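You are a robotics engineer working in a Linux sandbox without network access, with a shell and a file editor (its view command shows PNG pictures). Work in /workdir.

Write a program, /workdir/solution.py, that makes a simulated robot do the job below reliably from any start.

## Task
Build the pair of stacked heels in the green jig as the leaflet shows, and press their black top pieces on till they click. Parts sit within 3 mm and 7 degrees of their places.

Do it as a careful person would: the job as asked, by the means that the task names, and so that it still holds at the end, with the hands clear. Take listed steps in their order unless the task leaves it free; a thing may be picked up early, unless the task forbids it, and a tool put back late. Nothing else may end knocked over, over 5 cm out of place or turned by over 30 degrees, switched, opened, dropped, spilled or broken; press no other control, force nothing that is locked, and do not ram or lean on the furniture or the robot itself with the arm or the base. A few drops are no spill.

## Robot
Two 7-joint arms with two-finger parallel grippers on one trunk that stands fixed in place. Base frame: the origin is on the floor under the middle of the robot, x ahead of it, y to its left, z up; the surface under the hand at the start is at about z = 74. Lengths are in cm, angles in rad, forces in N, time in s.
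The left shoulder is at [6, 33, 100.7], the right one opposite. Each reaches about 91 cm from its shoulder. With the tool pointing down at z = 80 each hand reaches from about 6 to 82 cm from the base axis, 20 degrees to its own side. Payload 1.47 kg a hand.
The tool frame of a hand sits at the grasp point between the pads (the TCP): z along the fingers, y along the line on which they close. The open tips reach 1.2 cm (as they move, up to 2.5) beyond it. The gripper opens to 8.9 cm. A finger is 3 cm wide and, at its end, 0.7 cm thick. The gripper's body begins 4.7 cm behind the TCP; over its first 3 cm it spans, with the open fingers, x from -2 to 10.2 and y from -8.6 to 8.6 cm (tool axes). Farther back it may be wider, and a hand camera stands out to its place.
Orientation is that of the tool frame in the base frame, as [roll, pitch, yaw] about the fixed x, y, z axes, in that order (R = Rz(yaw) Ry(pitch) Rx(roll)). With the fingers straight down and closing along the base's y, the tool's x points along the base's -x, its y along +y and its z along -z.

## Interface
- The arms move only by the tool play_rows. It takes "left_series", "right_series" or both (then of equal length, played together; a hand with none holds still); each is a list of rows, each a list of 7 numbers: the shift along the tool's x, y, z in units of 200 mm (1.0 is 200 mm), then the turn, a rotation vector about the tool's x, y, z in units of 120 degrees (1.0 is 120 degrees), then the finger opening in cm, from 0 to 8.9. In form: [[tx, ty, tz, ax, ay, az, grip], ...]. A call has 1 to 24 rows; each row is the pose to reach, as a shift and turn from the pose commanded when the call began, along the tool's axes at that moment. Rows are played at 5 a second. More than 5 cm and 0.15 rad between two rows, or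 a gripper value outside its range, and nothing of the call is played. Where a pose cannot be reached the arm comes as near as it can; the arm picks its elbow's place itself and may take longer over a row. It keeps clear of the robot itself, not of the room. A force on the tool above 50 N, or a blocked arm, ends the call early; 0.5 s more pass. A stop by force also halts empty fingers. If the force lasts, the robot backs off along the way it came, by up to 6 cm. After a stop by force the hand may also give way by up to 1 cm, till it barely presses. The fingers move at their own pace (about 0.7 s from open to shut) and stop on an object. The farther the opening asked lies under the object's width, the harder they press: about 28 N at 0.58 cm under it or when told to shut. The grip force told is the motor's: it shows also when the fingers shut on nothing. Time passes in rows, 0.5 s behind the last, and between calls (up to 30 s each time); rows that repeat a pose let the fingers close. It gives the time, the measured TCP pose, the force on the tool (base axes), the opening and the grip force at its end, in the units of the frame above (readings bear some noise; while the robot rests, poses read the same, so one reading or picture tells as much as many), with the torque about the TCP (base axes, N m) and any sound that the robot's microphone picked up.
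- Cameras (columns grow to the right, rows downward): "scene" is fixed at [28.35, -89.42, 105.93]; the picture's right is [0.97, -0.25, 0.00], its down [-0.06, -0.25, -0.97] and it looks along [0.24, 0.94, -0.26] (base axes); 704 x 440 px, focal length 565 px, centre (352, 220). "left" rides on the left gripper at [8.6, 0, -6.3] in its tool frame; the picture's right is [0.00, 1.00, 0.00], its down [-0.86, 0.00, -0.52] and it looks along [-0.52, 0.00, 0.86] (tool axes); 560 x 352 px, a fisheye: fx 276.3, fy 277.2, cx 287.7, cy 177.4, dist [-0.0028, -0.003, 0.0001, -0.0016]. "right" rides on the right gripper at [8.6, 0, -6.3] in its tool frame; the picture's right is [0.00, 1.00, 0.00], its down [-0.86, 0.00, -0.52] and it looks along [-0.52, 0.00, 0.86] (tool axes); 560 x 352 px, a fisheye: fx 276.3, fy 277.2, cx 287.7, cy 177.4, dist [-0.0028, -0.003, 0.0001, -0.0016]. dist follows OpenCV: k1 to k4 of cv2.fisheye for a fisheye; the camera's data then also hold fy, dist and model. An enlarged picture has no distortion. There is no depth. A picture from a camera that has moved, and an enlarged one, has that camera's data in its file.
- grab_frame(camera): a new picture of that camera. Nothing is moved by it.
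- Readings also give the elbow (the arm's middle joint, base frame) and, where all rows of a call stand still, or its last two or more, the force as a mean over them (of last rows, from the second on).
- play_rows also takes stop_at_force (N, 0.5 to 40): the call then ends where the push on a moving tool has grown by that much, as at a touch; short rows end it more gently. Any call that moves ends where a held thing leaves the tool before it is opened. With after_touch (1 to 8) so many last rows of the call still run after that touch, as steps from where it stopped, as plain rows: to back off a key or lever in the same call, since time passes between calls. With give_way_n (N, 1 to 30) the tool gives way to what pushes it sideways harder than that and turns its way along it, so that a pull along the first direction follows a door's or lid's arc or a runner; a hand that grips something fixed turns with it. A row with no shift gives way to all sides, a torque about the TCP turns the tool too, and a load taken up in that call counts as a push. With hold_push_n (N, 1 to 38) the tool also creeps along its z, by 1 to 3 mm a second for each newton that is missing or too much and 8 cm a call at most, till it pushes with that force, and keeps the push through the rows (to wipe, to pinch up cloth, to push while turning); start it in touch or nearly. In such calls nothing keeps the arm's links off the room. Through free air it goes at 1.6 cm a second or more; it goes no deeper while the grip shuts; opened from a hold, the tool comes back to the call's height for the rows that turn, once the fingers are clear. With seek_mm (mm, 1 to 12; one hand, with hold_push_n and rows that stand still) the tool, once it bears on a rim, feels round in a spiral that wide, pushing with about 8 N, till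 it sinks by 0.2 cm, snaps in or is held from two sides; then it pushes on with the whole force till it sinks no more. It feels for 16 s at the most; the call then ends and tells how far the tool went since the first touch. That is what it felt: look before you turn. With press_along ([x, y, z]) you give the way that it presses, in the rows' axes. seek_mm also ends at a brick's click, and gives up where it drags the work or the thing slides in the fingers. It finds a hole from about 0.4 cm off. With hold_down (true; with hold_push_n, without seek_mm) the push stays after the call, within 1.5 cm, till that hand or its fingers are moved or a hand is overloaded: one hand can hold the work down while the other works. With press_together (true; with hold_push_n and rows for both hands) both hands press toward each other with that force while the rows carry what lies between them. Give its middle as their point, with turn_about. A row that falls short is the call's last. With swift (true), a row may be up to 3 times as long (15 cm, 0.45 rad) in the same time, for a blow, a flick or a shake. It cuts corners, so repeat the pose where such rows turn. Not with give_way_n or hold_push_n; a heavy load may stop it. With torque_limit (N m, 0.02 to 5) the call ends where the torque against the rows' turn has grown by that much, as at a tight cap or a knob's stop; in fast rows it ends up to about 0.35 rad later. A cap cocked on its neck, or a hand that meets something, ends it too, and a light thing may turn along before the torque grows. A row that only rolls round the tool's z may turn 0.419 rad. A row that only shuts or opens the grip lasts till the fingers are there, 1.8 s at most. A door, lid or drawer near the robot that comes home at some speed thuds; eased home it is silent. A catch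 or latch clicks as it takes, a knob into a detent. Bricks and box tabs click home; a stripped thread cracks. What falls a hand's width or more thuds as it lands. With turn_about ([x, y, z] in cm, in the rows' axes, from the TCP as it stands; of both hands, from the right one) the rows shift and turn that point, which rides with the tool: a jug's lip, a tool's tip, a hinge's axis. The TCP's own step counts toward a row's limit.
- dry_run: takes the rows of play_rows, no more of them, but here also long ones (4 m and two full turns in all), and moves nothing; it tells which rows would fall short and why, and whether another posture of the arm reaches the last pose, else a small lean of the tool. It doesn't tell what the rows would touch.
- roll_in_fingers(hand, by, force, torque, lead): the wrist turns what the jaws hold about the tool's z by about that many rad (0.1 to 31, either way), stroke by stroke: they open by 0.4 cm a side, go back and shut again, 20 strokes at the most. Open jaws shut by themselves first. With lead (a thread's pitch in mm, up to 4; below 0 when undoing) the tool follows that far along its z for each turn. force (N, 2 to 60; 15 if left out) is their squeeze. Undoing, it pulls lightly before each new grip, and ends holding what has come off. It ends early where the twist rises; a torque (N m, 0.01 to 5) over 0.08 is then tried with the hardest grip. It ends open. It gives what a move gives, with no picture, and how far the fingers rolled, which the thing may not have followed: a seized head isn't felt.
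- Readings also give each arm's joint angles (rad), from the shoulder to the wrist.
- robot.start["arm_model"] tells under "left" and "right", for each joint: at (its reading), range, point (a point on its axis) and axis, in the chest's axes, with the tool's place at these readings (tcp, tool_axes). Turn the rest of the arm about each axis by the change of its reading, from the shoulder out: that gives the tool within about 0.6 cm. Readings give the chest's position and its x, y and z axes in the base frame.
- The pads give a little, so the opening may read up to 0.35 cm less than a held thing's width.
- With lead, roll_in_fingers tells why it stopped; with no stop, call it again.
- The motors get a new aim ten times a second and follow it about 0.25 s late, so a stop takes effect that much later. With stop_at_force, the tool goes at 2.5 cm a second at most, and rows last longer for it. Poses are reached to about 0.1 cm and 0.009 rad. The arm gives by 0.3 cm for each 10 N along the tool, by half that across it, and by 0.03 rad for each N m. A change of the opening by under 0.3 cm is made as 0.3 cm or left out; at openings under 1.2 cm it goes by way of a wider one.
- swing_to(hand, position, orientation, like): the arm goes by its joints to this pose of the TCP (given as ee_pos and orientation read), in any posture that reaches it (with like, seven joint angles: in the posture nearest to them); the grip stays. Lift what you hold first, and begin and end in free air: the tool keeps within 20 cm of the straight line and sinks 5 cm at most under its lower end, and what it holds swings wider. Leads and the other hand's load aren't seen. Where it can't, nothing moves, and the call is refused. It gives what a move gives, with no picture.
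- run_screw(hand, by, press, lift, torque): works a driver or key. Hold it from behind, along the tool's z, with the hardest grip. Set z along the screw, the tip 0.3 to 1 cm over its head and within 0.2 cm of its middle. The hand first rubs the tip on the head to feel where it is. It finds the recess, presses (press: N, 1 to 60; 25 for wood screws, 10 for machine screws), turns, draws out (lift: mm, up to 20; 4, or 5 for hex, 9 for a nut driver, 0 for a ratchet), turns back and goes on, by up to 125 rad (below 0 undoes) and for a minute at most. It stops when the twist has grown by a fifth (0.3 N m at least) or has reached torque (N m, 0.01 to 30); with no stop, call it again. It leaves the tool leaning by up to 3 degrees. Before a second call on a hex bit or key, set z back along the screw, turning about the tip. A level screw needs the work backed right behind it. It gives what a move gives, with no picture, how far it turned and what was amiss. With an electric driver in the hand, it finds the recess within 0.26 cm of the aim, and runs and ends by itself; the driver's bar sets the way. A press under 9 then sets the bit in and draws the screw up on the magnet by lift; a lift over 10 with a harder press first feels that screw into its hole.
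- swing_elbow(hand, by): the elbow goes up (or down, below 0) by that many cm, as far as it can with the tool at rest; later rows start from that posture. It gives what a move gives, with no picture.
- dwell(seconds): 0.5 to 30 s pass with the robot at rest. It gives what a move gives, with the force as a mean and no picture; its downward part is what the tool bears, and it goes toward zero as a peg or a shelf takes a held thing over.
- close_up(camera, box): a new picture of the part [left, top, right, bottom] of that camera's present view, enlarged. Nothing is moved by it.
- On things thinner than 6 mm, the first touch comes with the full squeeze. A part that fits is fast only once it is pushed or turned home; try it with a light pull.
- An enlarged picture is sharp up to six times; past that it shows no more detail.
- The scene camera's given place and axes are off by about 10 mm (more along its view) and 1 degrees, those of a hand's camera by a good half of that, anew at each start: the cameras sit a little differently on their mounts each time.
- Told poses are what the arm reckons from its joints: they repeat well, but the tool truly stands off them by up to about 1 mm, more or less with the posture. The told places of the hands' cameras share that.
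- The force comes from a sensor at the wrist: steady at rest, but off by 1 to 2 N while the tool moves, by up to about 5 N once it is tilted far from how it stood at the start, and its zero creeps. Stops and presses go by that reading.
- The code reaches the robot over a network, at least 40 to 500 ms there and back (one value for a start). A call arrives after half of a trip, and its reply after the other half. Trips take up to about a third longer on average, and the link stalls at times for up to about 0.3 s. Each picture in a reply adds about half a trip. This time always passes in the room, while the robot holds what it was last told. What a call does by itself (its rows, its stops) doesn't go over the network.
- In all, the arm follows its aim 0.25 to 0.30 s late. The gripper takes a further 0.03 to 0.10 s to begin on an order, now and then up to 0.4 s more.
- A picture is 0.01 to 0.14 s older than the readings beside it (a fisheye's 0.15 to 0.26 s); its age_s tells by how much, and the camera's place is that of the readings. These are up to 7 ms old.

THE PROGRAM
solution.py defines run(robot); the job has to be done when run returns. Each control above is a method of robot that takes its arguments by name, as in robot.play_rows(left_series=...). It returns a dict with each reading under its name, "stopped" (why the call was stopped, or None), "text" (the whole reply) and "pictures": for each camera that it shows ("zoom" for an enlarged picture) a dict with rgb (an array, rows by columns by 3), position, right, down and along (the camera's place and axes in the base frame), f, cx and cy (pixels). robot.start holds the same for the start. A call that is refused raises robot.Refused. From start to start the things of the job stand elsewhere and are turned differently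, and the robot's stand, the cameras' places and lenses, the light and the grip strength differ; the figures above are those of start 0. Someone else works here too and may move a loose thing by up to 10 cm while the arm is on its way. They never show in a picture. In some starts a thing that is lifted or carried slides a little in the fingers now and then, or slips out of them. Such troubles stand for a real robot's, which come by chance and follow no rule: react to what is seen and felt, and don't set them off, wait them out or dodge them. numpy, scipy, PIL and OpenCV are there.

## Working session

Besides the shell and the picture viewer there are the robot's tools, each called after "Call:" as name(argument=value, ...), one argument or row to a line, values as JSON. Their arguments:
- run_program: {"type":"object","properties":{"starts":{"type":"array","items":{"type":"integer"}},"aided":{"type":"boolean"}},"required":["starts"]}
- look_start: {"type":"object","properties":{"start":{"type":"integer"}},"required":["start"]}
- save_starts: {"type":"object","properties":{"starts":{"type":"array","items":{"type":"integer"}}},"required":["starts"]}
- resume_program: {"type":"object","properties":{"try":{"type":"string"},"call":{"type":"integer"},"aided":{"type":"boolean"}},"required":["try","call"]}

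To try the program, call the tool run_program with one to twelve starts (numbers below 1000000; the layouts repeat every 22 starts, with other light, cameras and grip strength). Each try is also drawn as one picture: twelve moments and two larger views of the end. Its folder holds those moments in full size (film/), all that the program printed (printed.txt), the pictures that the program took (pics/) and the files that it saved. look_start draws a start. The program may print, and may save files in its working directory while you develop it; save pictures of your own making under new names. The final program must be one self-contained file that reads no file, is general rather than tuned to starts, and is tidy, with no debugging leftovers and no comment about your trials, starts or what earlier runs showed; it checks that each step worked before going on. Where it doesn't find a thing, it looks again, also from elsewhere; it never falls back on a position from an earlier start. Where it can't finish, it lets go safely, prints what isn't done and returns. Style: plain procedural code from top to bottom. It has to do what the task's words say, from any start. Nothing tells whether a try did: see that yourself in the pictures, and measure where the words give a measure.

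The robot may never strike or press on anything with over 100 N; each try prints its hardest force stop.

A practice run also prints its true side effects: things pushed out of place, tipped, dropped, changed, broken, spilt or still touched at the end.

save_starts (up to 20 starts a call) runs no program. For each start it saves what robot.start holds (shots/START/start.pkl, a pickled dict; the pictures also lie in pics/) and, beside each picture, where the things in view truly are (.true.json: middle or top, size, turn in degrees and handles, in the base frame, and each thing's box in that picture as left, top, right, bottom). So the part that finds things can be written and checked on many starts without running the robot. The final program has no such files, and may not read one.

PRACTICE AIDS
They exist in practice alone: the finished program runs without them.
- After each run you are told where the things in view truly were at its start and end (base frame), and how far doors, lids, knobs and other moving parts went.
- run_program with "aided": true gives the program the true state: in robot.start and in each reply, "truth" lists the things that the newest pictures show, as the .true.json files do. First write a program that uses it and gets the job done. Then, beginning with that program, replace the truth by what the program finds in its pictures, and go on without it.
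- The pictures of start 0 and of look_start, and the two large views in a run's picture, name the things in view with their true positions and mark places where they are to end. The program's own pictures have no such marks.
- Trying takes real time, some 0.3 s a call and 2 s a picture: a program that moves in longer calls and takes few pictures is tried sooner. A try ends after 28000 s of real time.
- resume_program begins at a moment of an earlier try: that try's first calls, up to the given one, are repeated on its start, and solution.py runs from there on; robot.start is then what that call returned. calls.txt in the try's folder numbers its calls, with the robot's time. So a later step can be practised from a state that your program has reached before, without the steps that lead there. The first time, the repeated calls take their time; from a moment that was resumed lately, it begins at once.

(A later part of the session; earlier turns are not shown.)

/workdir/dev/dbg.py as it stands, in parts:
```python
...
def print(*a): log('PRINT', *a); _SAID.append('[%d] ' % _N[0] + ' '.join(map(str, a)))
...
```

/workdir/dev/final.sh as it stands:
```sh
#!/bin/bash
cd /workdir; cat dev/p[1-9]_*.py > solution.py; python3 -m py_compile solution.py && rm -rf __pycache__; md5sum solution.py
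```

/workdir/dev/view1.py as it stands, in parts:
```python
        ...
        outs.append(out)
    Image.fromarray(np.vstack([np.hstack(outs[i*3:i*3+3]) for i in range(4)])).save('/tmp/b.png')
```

View /tmp/a.png

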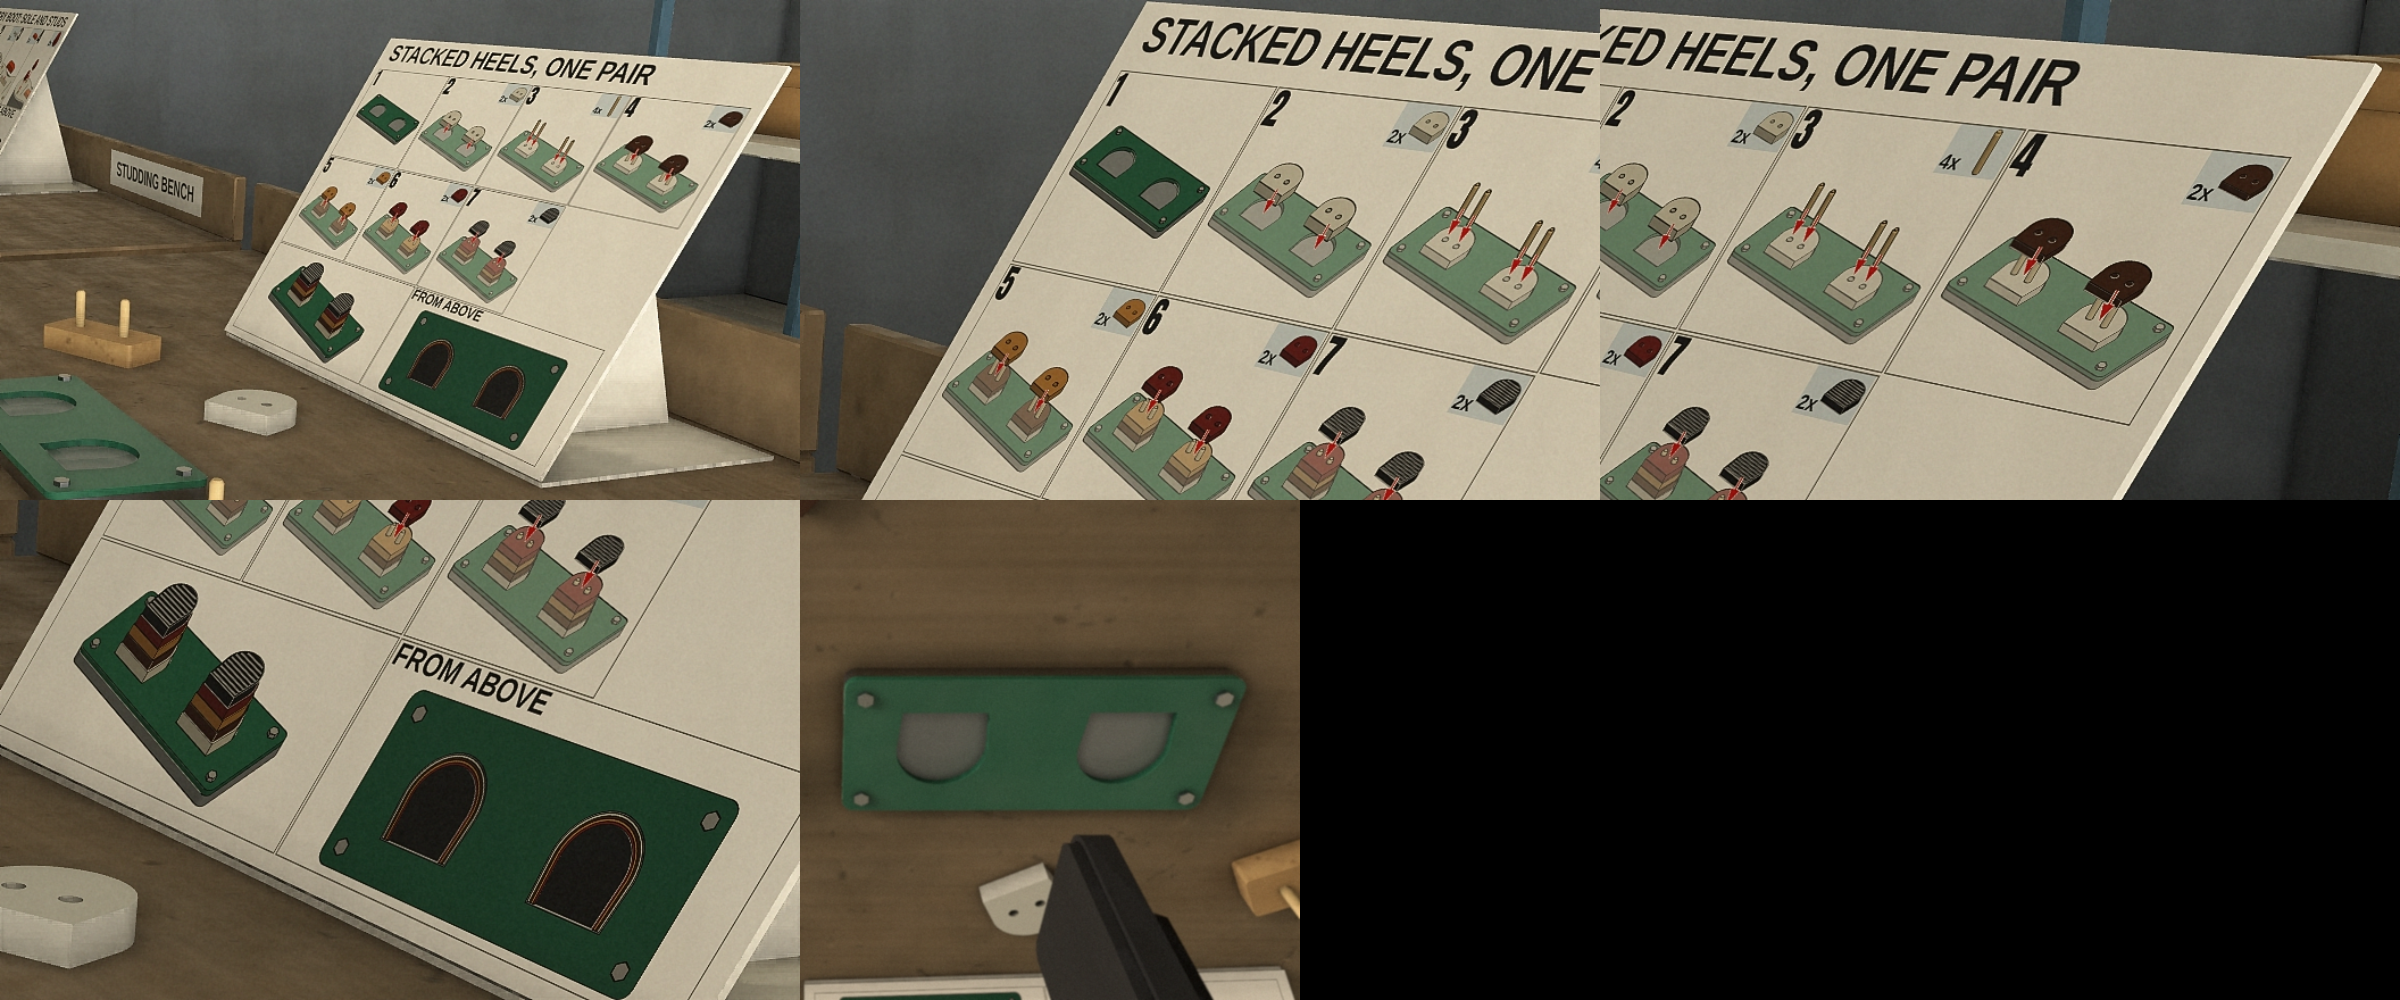

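```bash
cd /workdir; dev/final.sh; wc -l solution.py; awk 'length>120' solution.py | wc -l; grep -n -i -E "truth|open\(|pickle|debug|start [0-9]|run [0-9]" solution.py; python3 -m pyflakes solution.py 2>&1 | head; cp solution.py dev/bak/final_v2.py
```

```text
f8f8729b9e86b7bc0f13326ab2b1abd6  solution.py
1684 solution.py
0
python3.13: No module named pyflakes
```

Call:
run_program(
  starts=[12,13,14,15,16],
)

```text
start 12: the program ran to its end; ended at 821 s after 298 calls; force stops 0; side effects: none; picture: runs/029_start12/film.png
truly, at the start (base frame, cm): heel seat middle [38.4, 15.0, 74.7], turned 11.0 degrees; heel dowel middle [66.6, 26.3, 76.9], turned -58.0 degrees; heel dowel middle [69.3, 22.1, 76.9], turned -58.0 degrees; heel lift middle [45.5, -11.4, 74.5], turned 124.0 degrees; heel lift middle [62.5, 35.6, 74.5], turned -168.0 degrees; heel lift middle [52.9, 24.6, 74.5], turned -127.0 degrees; heel seat middle [73.8, 5.2, 74.7], turned -31.0 degrees; heel dowel middle [69.8, -28.0, 76.9], turned -110.0 degrees; heel dowel middle [68.1, -32.7, 76.9], turned -110.0 degrees; heel lift middle [50.5, -30.8, 74.5], turned 112.0 degrees; heel lift middle [76.6, -19.4, 74.5], turned 112.0 degrees; heel lift middle [60.8, -17.3, 74.5], turned 173.0 degrees; top piece middle [78.2, 27.0, 74.5], turned -173.0 degrees; top piece middle [75.6, -8.7, 74.5], turned -92.0 degrees; dowel holder middle [68.0, 24.2, 75.0], turned -58.0 degrees; dowel holder middle [69.0, -30.4, 75.0], turned -110.0 degrees
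truly, at the end (base frame, cm): heel seat middle [61.2, 6.1, 75.7], turned -90.0 degrees; heel dowel middle [60.7, -5.0, 77.7], turned -112.0 degrees; heel lift middle [61.1, 6.1, 77.0], turned -90.0 degrees; heel lift middle [61.0, -6.1, 78.0], turned -89.0 degrees; heel lift middle [60.9, 6.1, 79.0], turned -89.0 degrees; heel seat middle [61.2, -6.1, 75.7], turned -90.0 degrees; heel dowel middle [60.7, -7.2, 77.7], turned -91.0 degrees; heel lift middle [61.1, -6.1, 77.0], turned -90.0 degrees; heel lift middle [61.0, 6.1, 78.0], turned -90.0 degrees; heel lift middle [60.8, -6.1, 79.0], turned -90.0 degrees; top piece middle [60.8, 6.1, 80.1], turned -90.0 degrees; top piece middle [60.8, -6.1, 80.1], turned -90.0 degrees; dowel holder middle [69.0, -30.3, 75.0], turned -110.0 degrees; dowel holder middle [68.0, 24.3, 75.0], turned -58.0 degrees
Trouble: the fingers did not get hold of a brown lift.
Trouble: a brown lift is not where it was.
Both heels are built and their top pieces have clicked on.

start 13: the program ran to its end; ended at 833 s after 324 calls; force stops 0; side effects: none; picture: runs/029_start13/film.png
truly, at the start (base frame, cm): heel seat middle [58.5, 8.0, 74.7], turned -8.0 degrees; heel dowel middle [77.5, 19.9, 76.9], turned -89.0 degrees; heel dowel middle [77.6, 14.9, 76.9], turned -89.0 degrees; heel lift middle [43.3, 8.6, 74.5], turned 76.0 degrees; heel lift middle [51.1, -0.7, 74.5], turned 159.0 degrees; heel lift middle [81.1, -6.0, 74.5], turned 156.0 degrees; heel seat middle [61.6, -35.0, 74.7], turned 54.0 degrees; heel dowel middle [77.6, -25.8, 76.9], turned -97.0 degrees; heel dowel middle [77.0, -30.7, 76.9], turned -97.0 degrees; heel lift middle [48.1, -33.2, 74.5], turned -42.0 degrees; heel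 lift middle [55.5, -20.4, 74.5], turned -94.0 degrees; heel lift middle [60.8, -48.8, 74.5], turned 19.0 degrees; top piece middle [64.8, 23.2, 74.5], turned 83.0 degrees; top piece middle [68.6, -26.0, 74.5], turned -114.0 degrees; dowel holder middle [77.5, 17.4, 75.0], turned -89.0 degrees
truly, at the end (base frame, cm): heel seat middle [66.1, -16.1, 75.7], turned -90.0 degrees; heel lift middle [66.1, -16.1, 77.0], turned -89.0 degrees; heel lift middle [66.0, -4.0, 78.0], turned -90.0 degrees; heel lift middle [66.0, -4.0, 79.0], turned -90.0 degrees; heel seat middle [66.2, -4.1, 75.7], turned -90.0 degrees; heel lift middle [66.1, -4.0, 77.0], turned -91.0 degrees; heel lift middle [66.0, -16.1, 78.0], turned -89.0 degrees; heel lift middle [65.9, -16.1, 79.0], turned -91.0 degrees; top piece middle [65.8, -4.1, 80.1], turned -90.0 degrees; top piece middle [65.8, -16.1, 80.1], turned -89.0 degrees; dowel holder middle [77.3, -28.3, 75.0], turned -97.0 degrees; dowel holder middle [77.5, 17.4, 75.0], turned -89.0 degrees
Both heels are built and their top pieces have clicked on.

start 14: the program ran to its end; ended at 755 s after 298 calls; force stops 0; side effects: none; picture: runs/029_start14/film.png
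truly, at the start (base frame, cm): heel seat middle [43.9, 27.7, 74.7], turned -161.0 degrees; heel dowel middle [61.4, 32.6, 76.9], turned -81.0 degrees; heel dowel middle [62.2, 27.6, 76.9], turned -81.0 degrees; heel lift middle [44.5, 2.4, 74.5], turned -5.0 degrees; heel lift middle [87.8, 32.3, 74.5], turned -155.0 degrees; heel lift middle [72.6, -2.1, 74.5], turned -140.0 degrees; heel seat middle [79.8, -39.2, 74.7], turned 139.0 degrees; heel dowel middle [70.6, -25.7, 76.9], turned -116.0 degrees; heel dowel middle [68.4, -30.2, 76.9], turned -116.0 degrees; heel lift middle [39.9, -20.0, 74.5], turned -81.0 degrees; heel lift middle [58.9, -23.4, 74.5], turned 87.0 degrees; heel lift middle [49.3, -40.1, 74.5], turned 110.0 degrees; top piece middle [49.1, 12.1, 74.5], turned -33.0 degrees; top piece middle [74.1, -10.5, 74.5], turned 174.0 degrees; dowel holder middle [69.5, -28.0, 75.0], turned -116.0 degrees
truly, at the end (base frame, cm): heel seat middle [61.2, -6.1, 75.7], turned -90.0 degrees; heel dowel middle [60.7, 7.2, 77.7], turned -90.0 degrees; heel lift middle [61.1, 6.1, 77.0], turned -90.0 degrees; heel lift middle [61.0, -6.1, 78.0], turned -90.0 degrees; heel lift middle [61.0, 6.1, 79.0], turned -90.0 degrees; heel seat middle [61.2, 6.1, 75.7], turned -90.0 degrees; heel dowel middle [60.7, 5.0, 77.7], turned -40.0 degrees; heel lift middle [61.0, -6.1, 77.0], turned -90.0 degrees; heel lift middle [61.1, 6.1, 78.0], turned -90.0 degrees; heel lift middle [60.9, -6.0, 79.0], turned -90.0 degrees; top piece middle [60.8, -6.1, 80.1], turned -90.0 degrees; top piece middle [60.8, 6.1, 80.1], turned -90.0 degrees; dowel holder middle [61.8, 30.0, 75.0], turned -81.0 degrees; dowel holder middle [69.5, -28.0, 75.0], turned -116.0 degrees
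Trouble: the fingers did not get hold of a top piece.
Trouble: a top piece is not where it was.
Both heels are built and their top pieces have clicked on.

start 15: the program ran to its end; ended at 721 s after 282 calls; force stops 0; side effects: none; picture: runs/029_start15/film.png
truly, at the start (base frame, cm): heel seat middle [55.9, 35.4, 74.7], turned -66.0 degrees; heel dowel middle [71.9, 23.0, 76.9], turned -87.0 degrees; heel dowel middle [72.2, 18.0, 76.9], turned -87.0 degrees; heel lift middle [33.7, -0.6, 74.5], turned -46.0 degrees; heel lift middle [70.8, 34.2, 74.5], turned 69.0 degrees; heel lift middle [41.3, 40.2, 74.5], turned 66.0 degrees; heel seat middle [73.8, -7.7, 74.7], turned 70.0 degrees; heel dowel middle [72.4, -26.3, 76.9], turned -69.0 degrees; heel dowel middle [74.2, -31.0, 76.9], turned -69.0 degrees; heel lift middle [83.3, -32.9, 74.5], turned -136.0 degrees; heel lift middle [67.6, -45.9, 74.5], turned 63.0 degrees; heel lift middle [30.5, -18.2, 74.5], turned 144.0 degrees; top piece middle [63.3, 16.2, 74.5], turned 7.0 degrees; top piece middle [56.8, -27.9, 74.5], turned -67.0 degrees; dowel holder middle [72.0, 20.5, 75.0], turned -87.0 degrees
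truly, at the end (base frame, cm): heel seat middle [61.2, 1.0, 75.7], turned -90.0 degrees; heel dowel middle [60.7, -0.1, 77.7], turned 2.0 degrees; heel dowel middle [60.7, 2.1, 77.7], turned -91.0 degrees; heel lift middle [61.0, 1.0, 77.0], turned -91.0 degrees; heel lift middle [61.0, 1.0, 78.0], turned -90.0 degrees; heel lift middle [60.9, 1.0, 79.0], turned -90.0 degrees; heel seat middle [61.1, -11.1, 75.7], turned -90.0 degrees; heel dowel middle [60.7, -12.2, 77.7], turned 8.0 degrees; heel dowel middle [60.7, -10.0, 77.7], turned -45.0 degrees; heel lift middle [61.0, -11.1, 77.0], turned -90.0 degrees; heel lift middle [61.0, -11.1, 78.0], turned -90.0 degrees; heel lift middle [60.9, -11.1, 79.0], turned -90.0 degrees; top piece middle [60.8, 1.0, 80.1], turned -90.0 degrees; top piece middle [60.8, -11.1, 80.1], turned -89.0 degrees; dowel holder middle [73.4, -28.6, 75.0], turned -69.0 degrees; dowel holder middle [72.0, 20.5, 75.0], turned -87.0 degrees
Both heels are built and their top pieces have clicked on.

start 16: the program ran to its end; ended at 787 s after 306 calls; force stops 0; side effects: none; picture: runs/029_start16/film.png
truly, at the start (base frame, cm): heel seat middle [76.4, 20.6, 74.7], turned 87.0 degrees; heel dowel middle [66.7, 22.2, 76.9], turned -94.0 degrees; heel dowel middle [66.4, 17.2, 76.9], turned -94.0 degrees; heel lift middle [40.5, 40.0, 74.5], turned 138.0 degrees; heel lift middle [79.1, 31.1, 74.5], turned -54.0 degrees; heel lift middle [55.6, 24.6, 74.5], turned -172.0 degrees; heel seat middle [62.5, -43.6, 74.7], turned 90.0 degrees; heel dowel middle [77.8, -9.5, 76.9], turned -72.0 degrees; heel dowel middle [79.3, -14.3, 76.9], turned -72.0 degrees; heel lift middle [75.4, -36.5, 74.5], turned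 180.0 degrees; heel lift middle [86.7, -26.1, 74.5], turned 31.0 degrees; heel lift middle [56.0, -27.5, 74.5], turned -12.0 degrees; top piece middle [47.1, 1.3, 74.5], turned -148.0 degrees; top piece middle [58.9, -18.4, 74.5], turned -146.0 degrees; dowel holder middle [78.6, -11.9, 75.0], turned -72.0 degrees; dowel holder middle [66.5, 19.7, 75.0], turned -94.0 degrees
truly, at the end (base frame, cm): heel seat middle [66.2, 6.1, 75.7], turned -90.0 degrees; heel dowel middle [65.7, 5.0, 77.7], turned -114.0 degrees; heel dowel middle [65.7, 7.2, 77.7], turned -158.0 degrees; heel lift middle [66.1, 6.1, 77.0], turned -90.0 degrees; heel lift middle [66.0, -6.1, 78.0], turned -90.0 degrees; heel lift middle [65.9, 6.1, 79.0], turned -91.0 degrees; heel seat middle [66.2, -6.1, 75.7], turned -90.0 degrees; heel lift middle [66.1, -6.1, 77.0], turned -90.0 degrees; heel lift middle [66.0, 6.1, 78.0], turned -90.0 degrees; heel lift middle [65.9, -6.1, 79.0], turned -90.0 degrees; top piece middle [65.8, 6.1, 80.1], turned -91.0 degrees; top piece middle [65.8, -6.1, 80.1], turned -90.0 degrees; dowel holder middle [66.5, 19.7, 75.0], turned -94.0 degrees
Both heels are built and their top pieces have clicked on.
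```

```bash
cd /workdir; md5sum solution.py; ls runs/029_start12 runs/029_start12/film; tail -n 30 runs/029_start12/calls.txt | cut -c1-200
python3 - <<'EOF'
import cv2,numpy as np
ims=[cv2.imread('/workdir/runs/029_start%d/film.png'%s)[600:] for s in (12,13,14,15,16)]
cv2.imwrite('/tmp/a.png',np.vstack(ims))
EOF
```

```text
f8f8729b9e86b7bc0f13326ab2b1abd6  solution.py
runs/029_start12:
calls.txt
film
film.png
pics
printed.txt
solution.py

runs/029_start12/film:
00_0s.png
01_29s.png
02_63s.png
03_101s.png
04_150s.png
05_191s.png
06_247s.png
07_310s.png
08_387s.png
09_542s.png
10_675s.png
11_821s.png
269 736.6 s play_rows
270 737.0 s grab_frame
271 738.0 s close_up
272 743.4 s play_rows
273 745.4 s play_rows
274 749.8 s play_rows
275 750.2 s close_up
276 754.5 s play_rows
277 757.5 s play_rows
278 759.0 s play_rows
279 760.6 s play_rows
280 762.4 s play_rows
281 764.8 s play_rows
282 765.2 s close_up
283 770.4 s play_rows
284 774.5 s play_rows
285 778.3 s play_rows
286 782.1 s play_rows
287 785.9 s play_rows
288 789.7 s play_rows
289 792.6 s play_rows
290 795.6 s play_rows
291 798.6 s play_rows
292 801.6 s play_rows
293 804.6 s play_rows
294 807.5 s play_rows
295 810.5 s play_rows
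296 813.5 s play_rows
297 815.9 s play_rows
298 820.8 s play_rows
```

View /tmp/a.png

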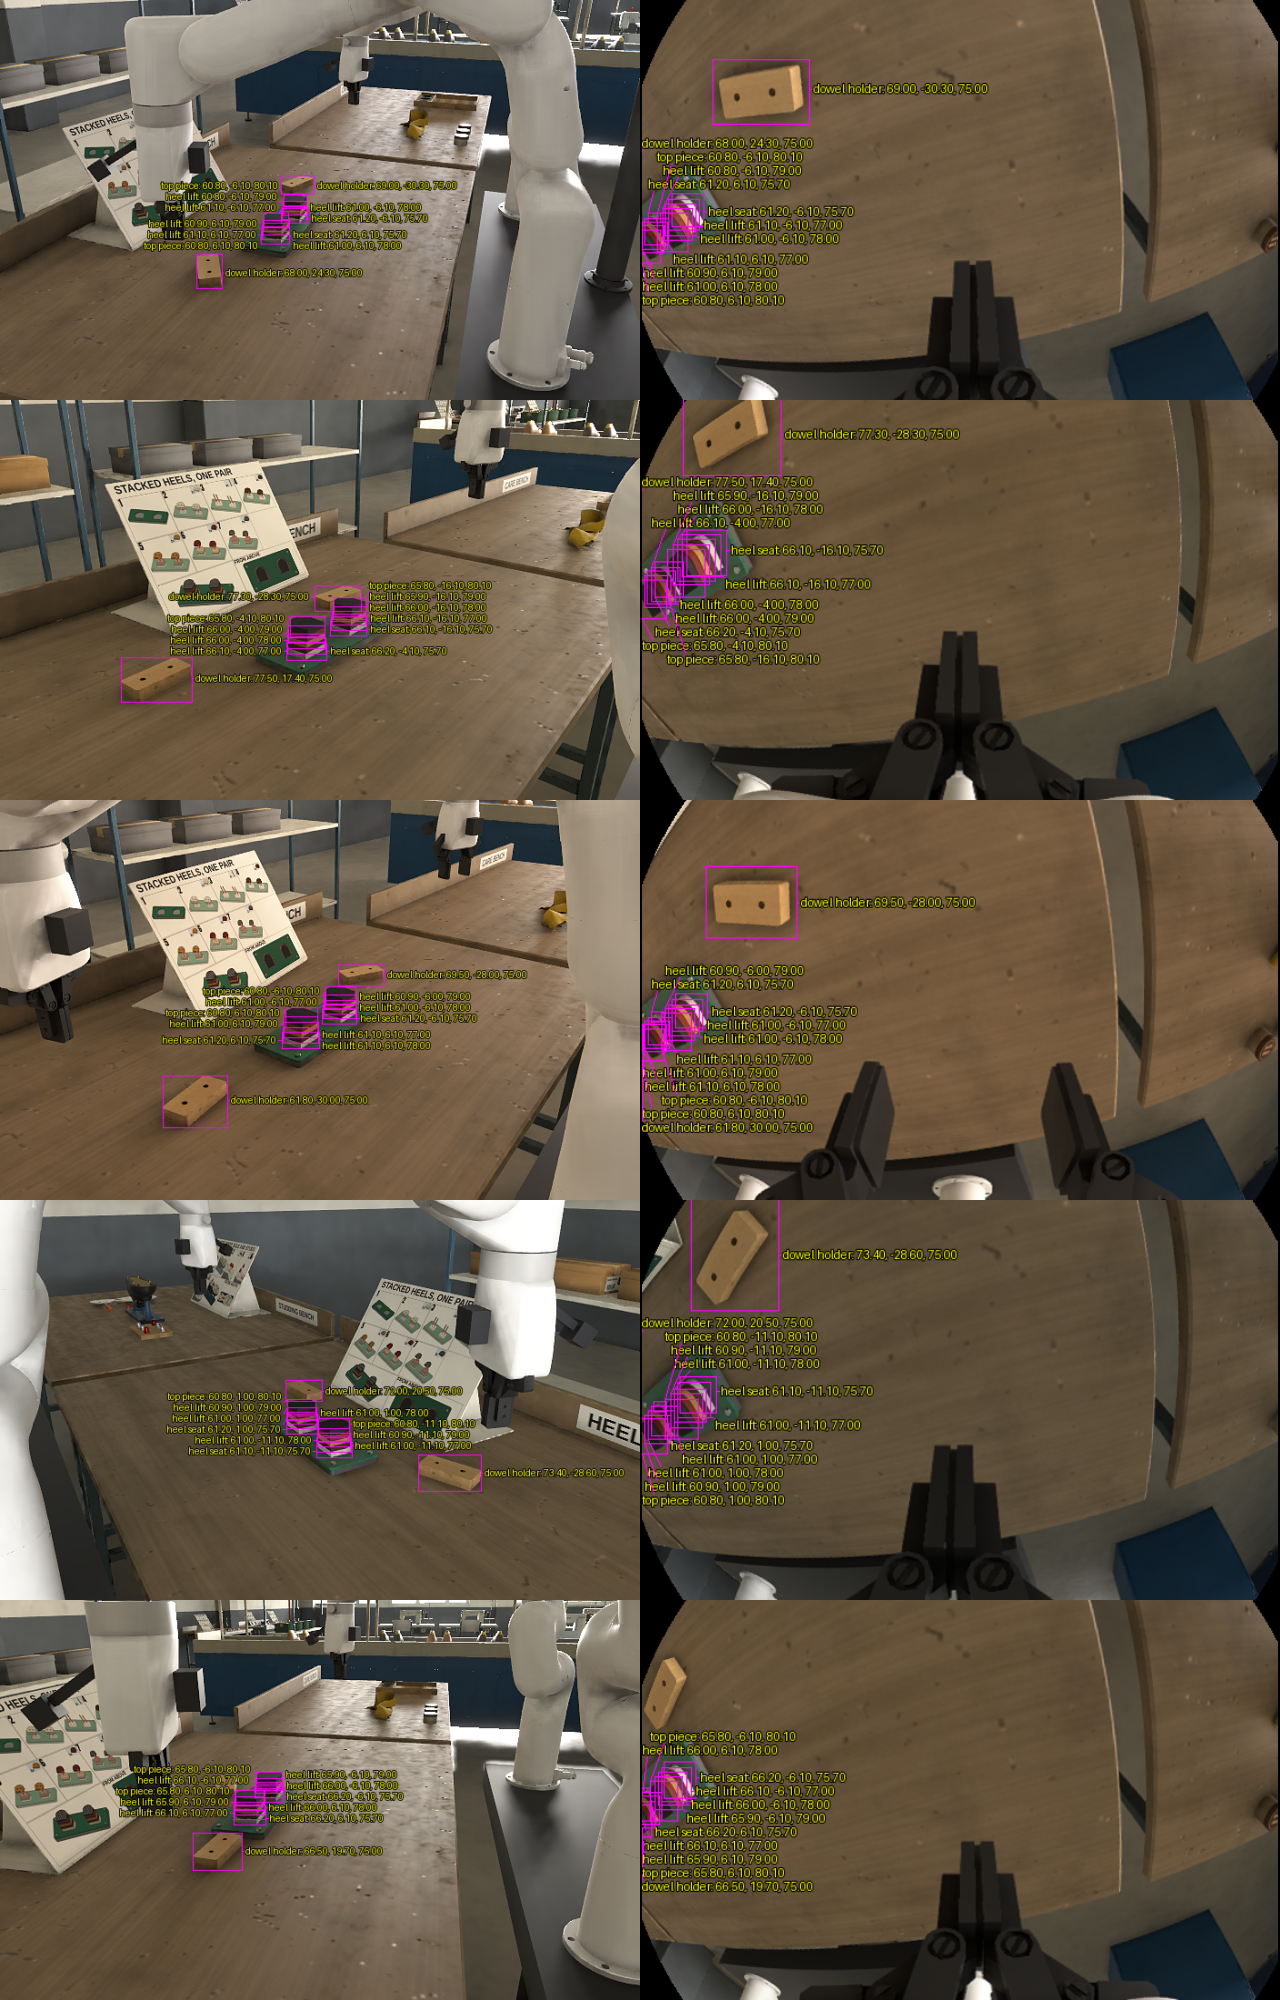

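Call:
run_program(
  starts=[17,18,19,20,21],
)

```text
start 17: the program ran to its end; ended at 720 s after 276 calls; force stops 0; side effects: none; picture: runs/030_start17/film.png
truly, at the start (base frame, cm): heel seat middle [72.7, 7.2, 74.7], turned -42.0 degrees; heel dowel middle [69.7, 28.2, 76.9], turned -83.0 degrees; heel dowel middle [70.2, 23.2, 76.9], turned -83.0 degrees; heel lift middle [58.4, 34.9, 74.5], turned -129.0 degrees; heel lift middle [42.3, 4.1, 74.5], turned -150.0 degrees; heel lift middle [79.4, 37.6, 74.5], turned 3.0 degrees; heel seat middle [59.7, -23.1, 74.7], turned -94.0 degrees; heel dowel middle [74.0, -16.8, 76.9], turned -123.0 degrees; heel dowel middle [71.2, -21.0, 76.9], turned -123.0 degrees; heel lift middle [61.4, -39.9, 74.5], turned 177.0 degrees; heel lift middle [40.6, -10.8, 74.5], turned -20.0 degrees; heel lift middle [48.5, -16.7, 74.5], turned 101.0 degrees; top piece middle [43.6, 17.1, 74.5], turned -75.0 degrees; top piece middle [51.2, -29.2, 74.5], turned -109.0 degrees; dowel holder middle [70.0, 25.7, 75.0], turned -83.0 degrees; leaflet middle [89.4, 8.6, 87.3], turned -90.0 degrees
truly, at the end (base frame, cm): heel seat middle [61.2, -6.1, 75.7], turned -89.0 degrees; heel dowel middle [60.7, 7.2, 77.7], turned -110.0 degrees; heel lift middle [61.1, 6.1, 77.0], turned -90.0 degrees; heel lift middle [61.0, 6.1, 78.0], turned -90.0 degrees; heel lift middle [60.9, -6.1, 79.0], turned -90.0 degrees; heel seat middle [61.2, 6.1, 75.7], turned -90.0 degrees; heel lift middle [61.1, -6.1, 77.0], turned -90.0 degrees; heel lift middle [61.0, -6.1, 78.0], turned -91.0 degrees; heel lift middle [60.9, 6.1, 79.0], turned -90.0 degrees; top piece middle [60.9, -6.1, 80.1], turned -91.0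 degrees; top piece middle [60.8, 6.1, 80.1], turned -90.0 degrees; dowel holder middle [69.9, 25.7, 75.0], turned -83.0 degrees; dowel holder middle [72.6, -18.9, 75.0], turned -123.0 degrees
Both heels are built and their top pieces have clicked on.

start 18: the program ran to its end; ended at 678 s after 287 calls; force stops 0; side effects: none; picture: runs/030_start18/film.png
truly, at the start (base frame, cm): heel seat middle [47.7, 31.1, 74.7], turned -91.0 degrees; heel dowel middle [65.9, 30.4, 76.9], turned -113.0 degrees; heel dowel middle [64.0, 25.8, 76.9], turned -113.0 degrees; heel lift middle [72.9, 9.7, 74.5], turned 141.0 degrees; heel lift middle [74.3, 24.8, 74.5], turned -140.0 degrees; heel lift middle [45.4, -13.6, 74.5], turned -98.0 degrees; heel seat middle [57.1, -45.8, 74.7], turned 139.0 degrees; heel dowel middle [68.6, -19.3, 76.9], turned -66.0 degrees; heel dowel middle [70.6, -23.9, 76.9], turned -66.0 degrees; heel lift middle [75.1, -8.5, 74.5], turned 2.0 degrees; heel lift middle [50.0, 11.9, 74.5], turned 137.0 degrees; heel lift middle [77.3, -38.6, 74.5], turned -133.0 degrees; top piece middle [42.6, 42.2, 74.5], turned -118.0 degrees; top piece middle [55.0, -23.4, 74.5], turned 0.0 degrees; dowel holder middle [69.6, -21.6, 75.0], turned -66.0 degrees; dowel holder middle [64.9, 28.1, 75.0], turned -113.0 degrees
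truly, at the end (base frame, cm): heel seat middle [61.2, -6.1, 75.7], turned -91.0 degrees; heel dowel middle [60.7, 5.0, 77.7], turned -131.0 degrees; heel lift middle [61.1, 6.1, 77.0], turned -90.0 degrees; heel lift middle [61.1, -6.1, 78.0], turned -90.0 degrees; heel lift middle [61.0, -6.1, 79.0], turned -90.0 degrees; heel seat middle [61.2, 6.1, 75.7], turned -90.0 degrees; heel dowel middle [60.7, 7.2, 77.7], turned -134.0 degrees; heel lift middle [61.1, -6.1, 77.0], turned -89.0 degrees; heel lift middle [61.0, 6.1, 78.0], turned -90.0 degrees; heel lift middle [60.9, 6.1, 79.0], turned -90.0 degrees; top piece middle [60.8, 6.1, 80.1], turned -90.0 degrees; top piece middle [60.9, -6.1, 80.1], turned -89.0 degrees; dowel holder middle [64.9, 28.1, 75.0], turned -113.0 degrees; dowel holder middle [69.5, -21.6, 75.0], turned -66.0 degrees
Both heels are built and their top pieces have clicked on.

start 19: the program ran to its end; ended at 668 s after 288 calls; force stops 0; side effects: none; picture: runs/030_start19/film.png
truly, at the start (base frame, cm): heel seat middle [40.5, 17.1, 74.7], turned -50.0 degrees; heel dowel middle [65.7, 13.8, 76.9], turned -109.0 degrees; heel dowel middle [64.1, 9.1, 76.9], turned -109.0 degrees; heel lift middle [50.1, 30.7, 74.5], turned -18.0 degrees; heel lift middle [74.6, 19.0, 74.5], turned 57.0 degrees; heel lift middle [79.4, 0.9, 74.5], turned 136.0 degrees; heel seat middle [48.5, -29.6, 74.7], turned 14.0 degrees; heel dowel middle [61.2, -29.5, 76.9], turned -95.0 degrees; heel dowel middle [60.8, -34.4, 76.9], turned -95.0 degrees; heel lift middle [82.3, -22.1, 74.5], turned 95.0 degrees; heel lift middle [75.5, -33.6, 74.5], turned 27.0 degrees; heel lift middle [72.0, -15.8, 74.5], turned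 -162.0 degrees; top piece middle [71.0, 32.6, 74.5], turned -141.0 degrees; top piece middle [66.5, -54.1, 74.5], turned -6.0 degrees; dowel holder middle [64.9, 11.4, 75.0], turned -109.0 degrees
truly, at the end (base frame, cm): heel seat middle [61.2, -4.1, 75.7], turned -90.0 degrees; heel lift middle [61.0, -4.1, 77.0], turned -90.0 degrees; heel lift middle [61.0, -4.1, 78.0], turned -90.0 degrees; heel lift middle [60.9, -4.1, 79.0], turned -89.0 degrees; heel seat middle [61.2, -16.0, 75.7], turned -90.0 degrees; heel lift middle [61.1, -16.0, 77.0], turned -90.0 degrees; heel lift middle [61.0, -16.0, 78.0], turned -90.0 degrees; heel lift middle [60.9, -16.1, 79.0], turned -89.0 degrees; top piece middle [60.8, -4.1, 80.1], turned -91.0 degrees; top piece middle [60.8, -16.0, 80.1], turned -89.0 degrees; dowel holder middle [61.0, -31.8, 75.0], turned -95.0 degrees
Both heels are built and their top pieces have clicked on.

start 20: the program ran to its end; ended at 746 s after 308 calls; force stops 0; side effects: none; picture: runs/030_start20/film.png
truly, at the start (base frame, cm): heel seat middle [78.3, -4.2, 74.7], turned -96.0 degrees; heel dowel middle [66.7, 15.5, 76.9], turned -99.0 degrees; heel dowel middle [65.9, 10.6, 76.9], turned -99.0 degrees; heel lift middle [57.5, 25.9, 74.5], turned -85.0 degrees; heel lift middle [72.4, 22.7, 74.5], turned -93.0 degrees; heel lift middle [70.3, -6.1, 74.5], turned -13.0 degrees; heel seat middle [70.8, -38.1, 74.7], turned 82.0 degrees; heel dowel middle [78.8, -28.4, 76.9], turned -67.0 degrees; heel dowel middle [80.8, -33.0, 76.9], turned -67.0 degrees; heel lift middle [39.2, -17.1, 74.5], turned 47.0 degrees; heel lift middle [56.6, -38.5, 74.5], turned -63.0 degrees; heel lift middle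 [40.1, -33.8, 74.5], turned -37.0 degrees; top piece middle [51.7, 14.2, 74.5], turned -179.0 degrees; top piece middle [54.9, -27.1, 74.5], turned -117.0 degrees; dowel holder middle [66.3, 13.1, 75.0], turned -99.0 degrees; dowel holder middle [79.8, -30.7, 75.0], turned -67.0 degrees
truly, at the end (base frame, cm): heel seat middle [61.1, -16.0, 75.7], turned -90.0 degrees; heel lift middle [61.1, -4.0, 77.0], turned -90.0 degrees; heel lift middle [61.0, -4.0, 78.0], turned -90.0 degrees; heel lift middle [60.9, -4.1, 79.0], turned -91.0 degrees; heel seat middle [61.2, -4.1, 75.7], turned -89.0 degrees; heel lift middle [61.1, -16.0, 77.0], turned -90.0 degrees; heel lift middle [61.0, -16.1, 78.0], turned -90.0 degrees; heel lift middle [60.9, -16.0, 79.0], turned -90.0 degrees; top piece middle [60.9, -4.1, 80.1], turned -91.0 degrees; top piece middle [60.8, -16.0, 80.1], turned -90.0 degrees; dowel holder middle [79.8, -30.7, 75.0], turned -66.0 degrees; dowel holder middle [66.3, 13.1, 75.0], turned -99.0 degrees
Trouble: the fingers did not get hold of a seat.
Trouble: a seat is not where it was.
Trouble: a tan lift slipped out of the fingers.
Both heels are built and their top pieces have clicked on.

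start 21: the program ran to its end; ended at 701 s after 283 calls; force stops 0; side effects: none; picture: runs/030_start21/film.png
truly, at the start (base frame, cm): heel seat middle [43.7, -13.7, 74.7], turned 78.0 degrees; heel dowel middle [74.3, 22.4, 76.9], turned -90.0 degrees; heel dowel middle [74.3, 17.4, 76.9], turned -90.0 degrees; heel lift middle [56.9, 10.6, 74.5], turned -33.0 degrees; heel lift middle [57.7, 23.4, 74.5], turned -105.0 degrees; heel lift middle [57.2, 36.5, 74.5], turned -140.0 degrees; heel seat middle [53.3, -25.0, 74.7], turned 12.0 degrees; heel dowel middle [72.5, -33.8, 76.9], turned -64.0 degrees; heel dowel middle [74.7, -38.3, 76.9], turned -64.0 degrees; heel lift middle [75.9, -15.2, 74.5], turned 152.0 degrees; heel lift middle [52.6, -0.5, 74.5], turned 32.0 degrees; heel lift middle [48.3, -51.9, 74.5], turned -58.0 degrees; top piece middle [47.8, 11.4, 74.5], turned -78.0 degrees; top piece middle [55.1, -37.6, 74.5], turned 41.0 degrees; dowel holder middle [74.3, 19.9, 75.0], turned -90.0 degrees
truly, at the end (base frame, cm): heel seat middle [66.1, -16.0, 75.7], turned -90.0 degrees; heel dowel middle [65.7, -3.0, 77.7], turned -112.0 degrees; heel dowel middle [65.7, -5.2, 77.7], turned 0.0 degrees; heel lift middle [66.1, -15.9, 77.0], turned -90.0 degrees; heel lift middle [66.0, -4.1, 78.0], turned -90.0 degrees; heel lift middle [65.9, -4.1, 79.0], turned -90.0 degrees; heel seat middle [66.1, -4.1, 75.7], turned -90.0 degrees; heel dowel middle [65.7, -17.1, 77.7], turned -51.0 degrees; heel dowel middle [65.7, -14.9, 77.7], turned -151.0 degrees; heel lift middle [66.1, -4.1, 77.0], turned -90.0 degrees; heel lift middle [66.0, -16.0, 78.0], turned -90.0 degrees; heel lift middle [65.9, -16.0, 79.0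], turned -90.0 degrees; top piece middle [65.8, -4.1, 80.1], turned -90.0 degrees; top piece middle [65.8, -16.0, 80.1], turned -90.0 degrees; dowel holder middle [73.6, -36.0, 75.0], turned -64.0 degrees; dowel holder middle [74.3, 19.9, 75.0], turned -90.0 degrees
Both heels are built and their top pieces have clicked on.
```

```bash
cd /workdir; md5sum solution.py runs/029_start12/solution.py runs/030_start21/solution.py
python3 - <<'EOF'
import cv2,numpy as np,glob
ims=[]
for r,ss in (('029',(12,13,14,15,16)),('030',(17,18,19,20,21))):
    for s in ss:
        im=cv2.imread(sorted(glob.glob('/workdir/runs/%s_start%d/film/*.png'%(r,s)))[-1])
        hsv=cv2.cvtColor(im,cv2.COLOR_BGR2HSV); m=((hsv[...,0]>60)&(hsv[...,0]<90)&(hsv[...,1]>70)).astype(np.uint8)
        m=cv2.dilate(m,np.ones((7,7),np.uint8)); n,l,st,c=cv2.connectedComponentsWithStats(m)
        k=max([k for k in range(1,n) if st[k,4]>350],key=lambda k:c[k][1]); x,y=c[k].astype(int)
        h=int(im.shape[1]*0.11); crop=im[max(0,y-h):y+int(h*.6),max(0,x-h):x+h]
        crop=cv2.resize(crop,(400,320),interpolation=cv2.INTER_CUBIC); cv2.putText(crop,str(s),(5,22),0,.8,(255,255,255),2); ims.append(crop)
cv2.imwrite('/tmp/a.png',np.vstack([np.hstack(ims[:5]),np.hstack(ims[5:])]))
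EOF
```

```text
f8f8729b9e86b7bc0f13326ab2b1abd6  solution.py
f8f8729b9e86b7bc0f13326ab2b1abd6  runs/029_start12/solution.py
f8f8729b9e86b7bc0f13326ab2b1abd6  runs/030_start21/solution.py
```

View /tmp/a.png

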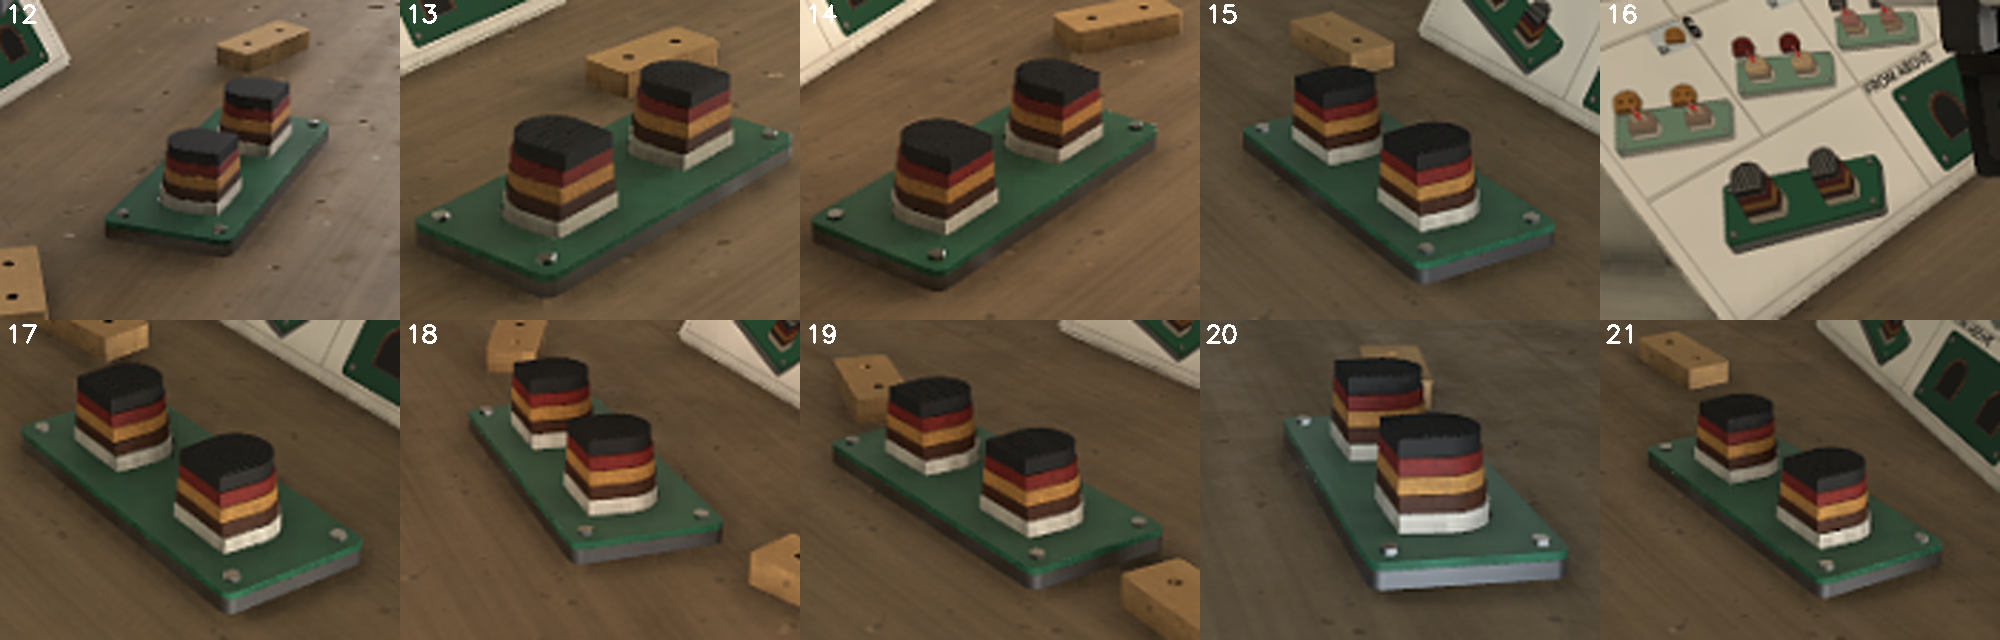

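View /workdir/runs/030_start20/film.png

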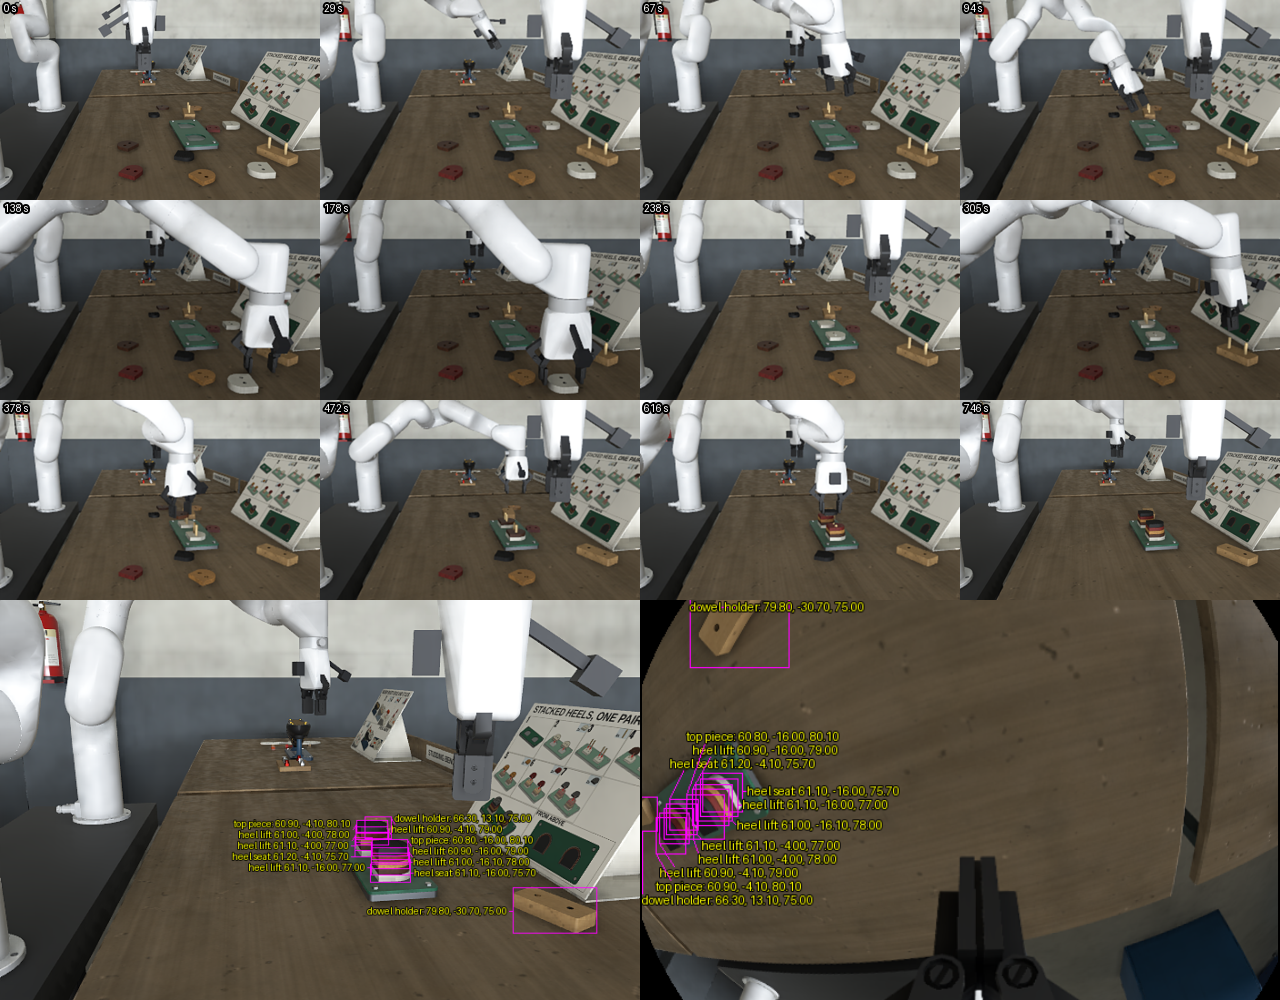

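```bash
cd /workdir; python3 - <<'EOF'
import cv2,numpy as np,glob,re
im=cv2.imread(sorted(glob.glob('runs/029_start16/film/*.png'))[-1]); H,W=im.shape[:2]; s=W/640
c=cv2.resize(im[int(150*s):int(260*s),int(190*s):int(330*s)],(560,440),interpolation=cv2.INTER_CUBIC); cv2.imwrite('/tmp/b.png',c)
for r in ('029_start12','029_start14'):
    calls=[l.split() for l in open('runs/%s/calls.txt'%r) if l[0].isdigit()]
    seq=''.join({'play_rows':'p','grab_frame':'g','close_up':'c'}.get(c[-1],'x') for c in calls)
    print(r,[(int(calls[m.start()][0]),int(calls[m.start()+m[1].index('g',1)][0]),m[1]) for m in re.finditer('(?=(gcp{4,6}gc))',seq)], len(glob.glob('runs/%s/pics/*.png'%r)))
EOF
ls runs/029_start12/pics | head -5; ls runs/029_start12/pics | tail -5
```

```text
029_start12 [(150, 158, 'gcppppppgc')] 83
029_start14 [(261, 268, 'gcpppppgc')] 85
000_left.json
000_left.png
000_right.json
000_right.png
000_scene.json
316_zoom.png
320_zoom.json
320_zoom.png
328_zoom.json
328_zoom.png
```

View /tmp/b.png

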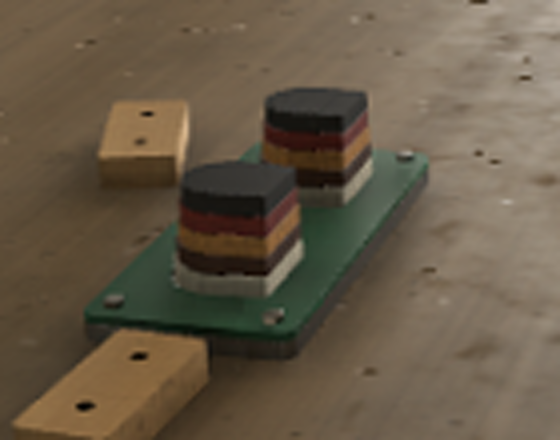

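```bash
cd /workdir; python3 - <<'EOF'
import cv2,numpy as np,glob
rows=[]
for r,ns in (('029_start12',(150,158)),('029_start14',(261,268))):
    calls=[int(l.split()[0]) for l in open('runs/%s/calls.txt'%r) if l[0].isdigit() and l.split()[-1] in('grab_frame','close_up')]
    pics=[f for f in sorted(glob.glob('runs/%s/pics/*.png'%r)) if '/000_' not in f]
    print(len(calls),len(pics),[pics[calls.index(n)] for n in ns])
    rows.append(np.hstack([cv2.resize(cv2.imread(pics[calls.index(n)]),(560,352)) for n in ns]))
cv2.imwrite('/tmp/a.png',np.vstack(rows))
EOF
```

```text
80 80 ['runs/029_start12/pics/184_right.png', 'runs/029_start12/pics/193_right.png']
82 82 ['runs/029_start14/pics/305_right.png', 'runs/029_start14/pics/312_right.png']
```

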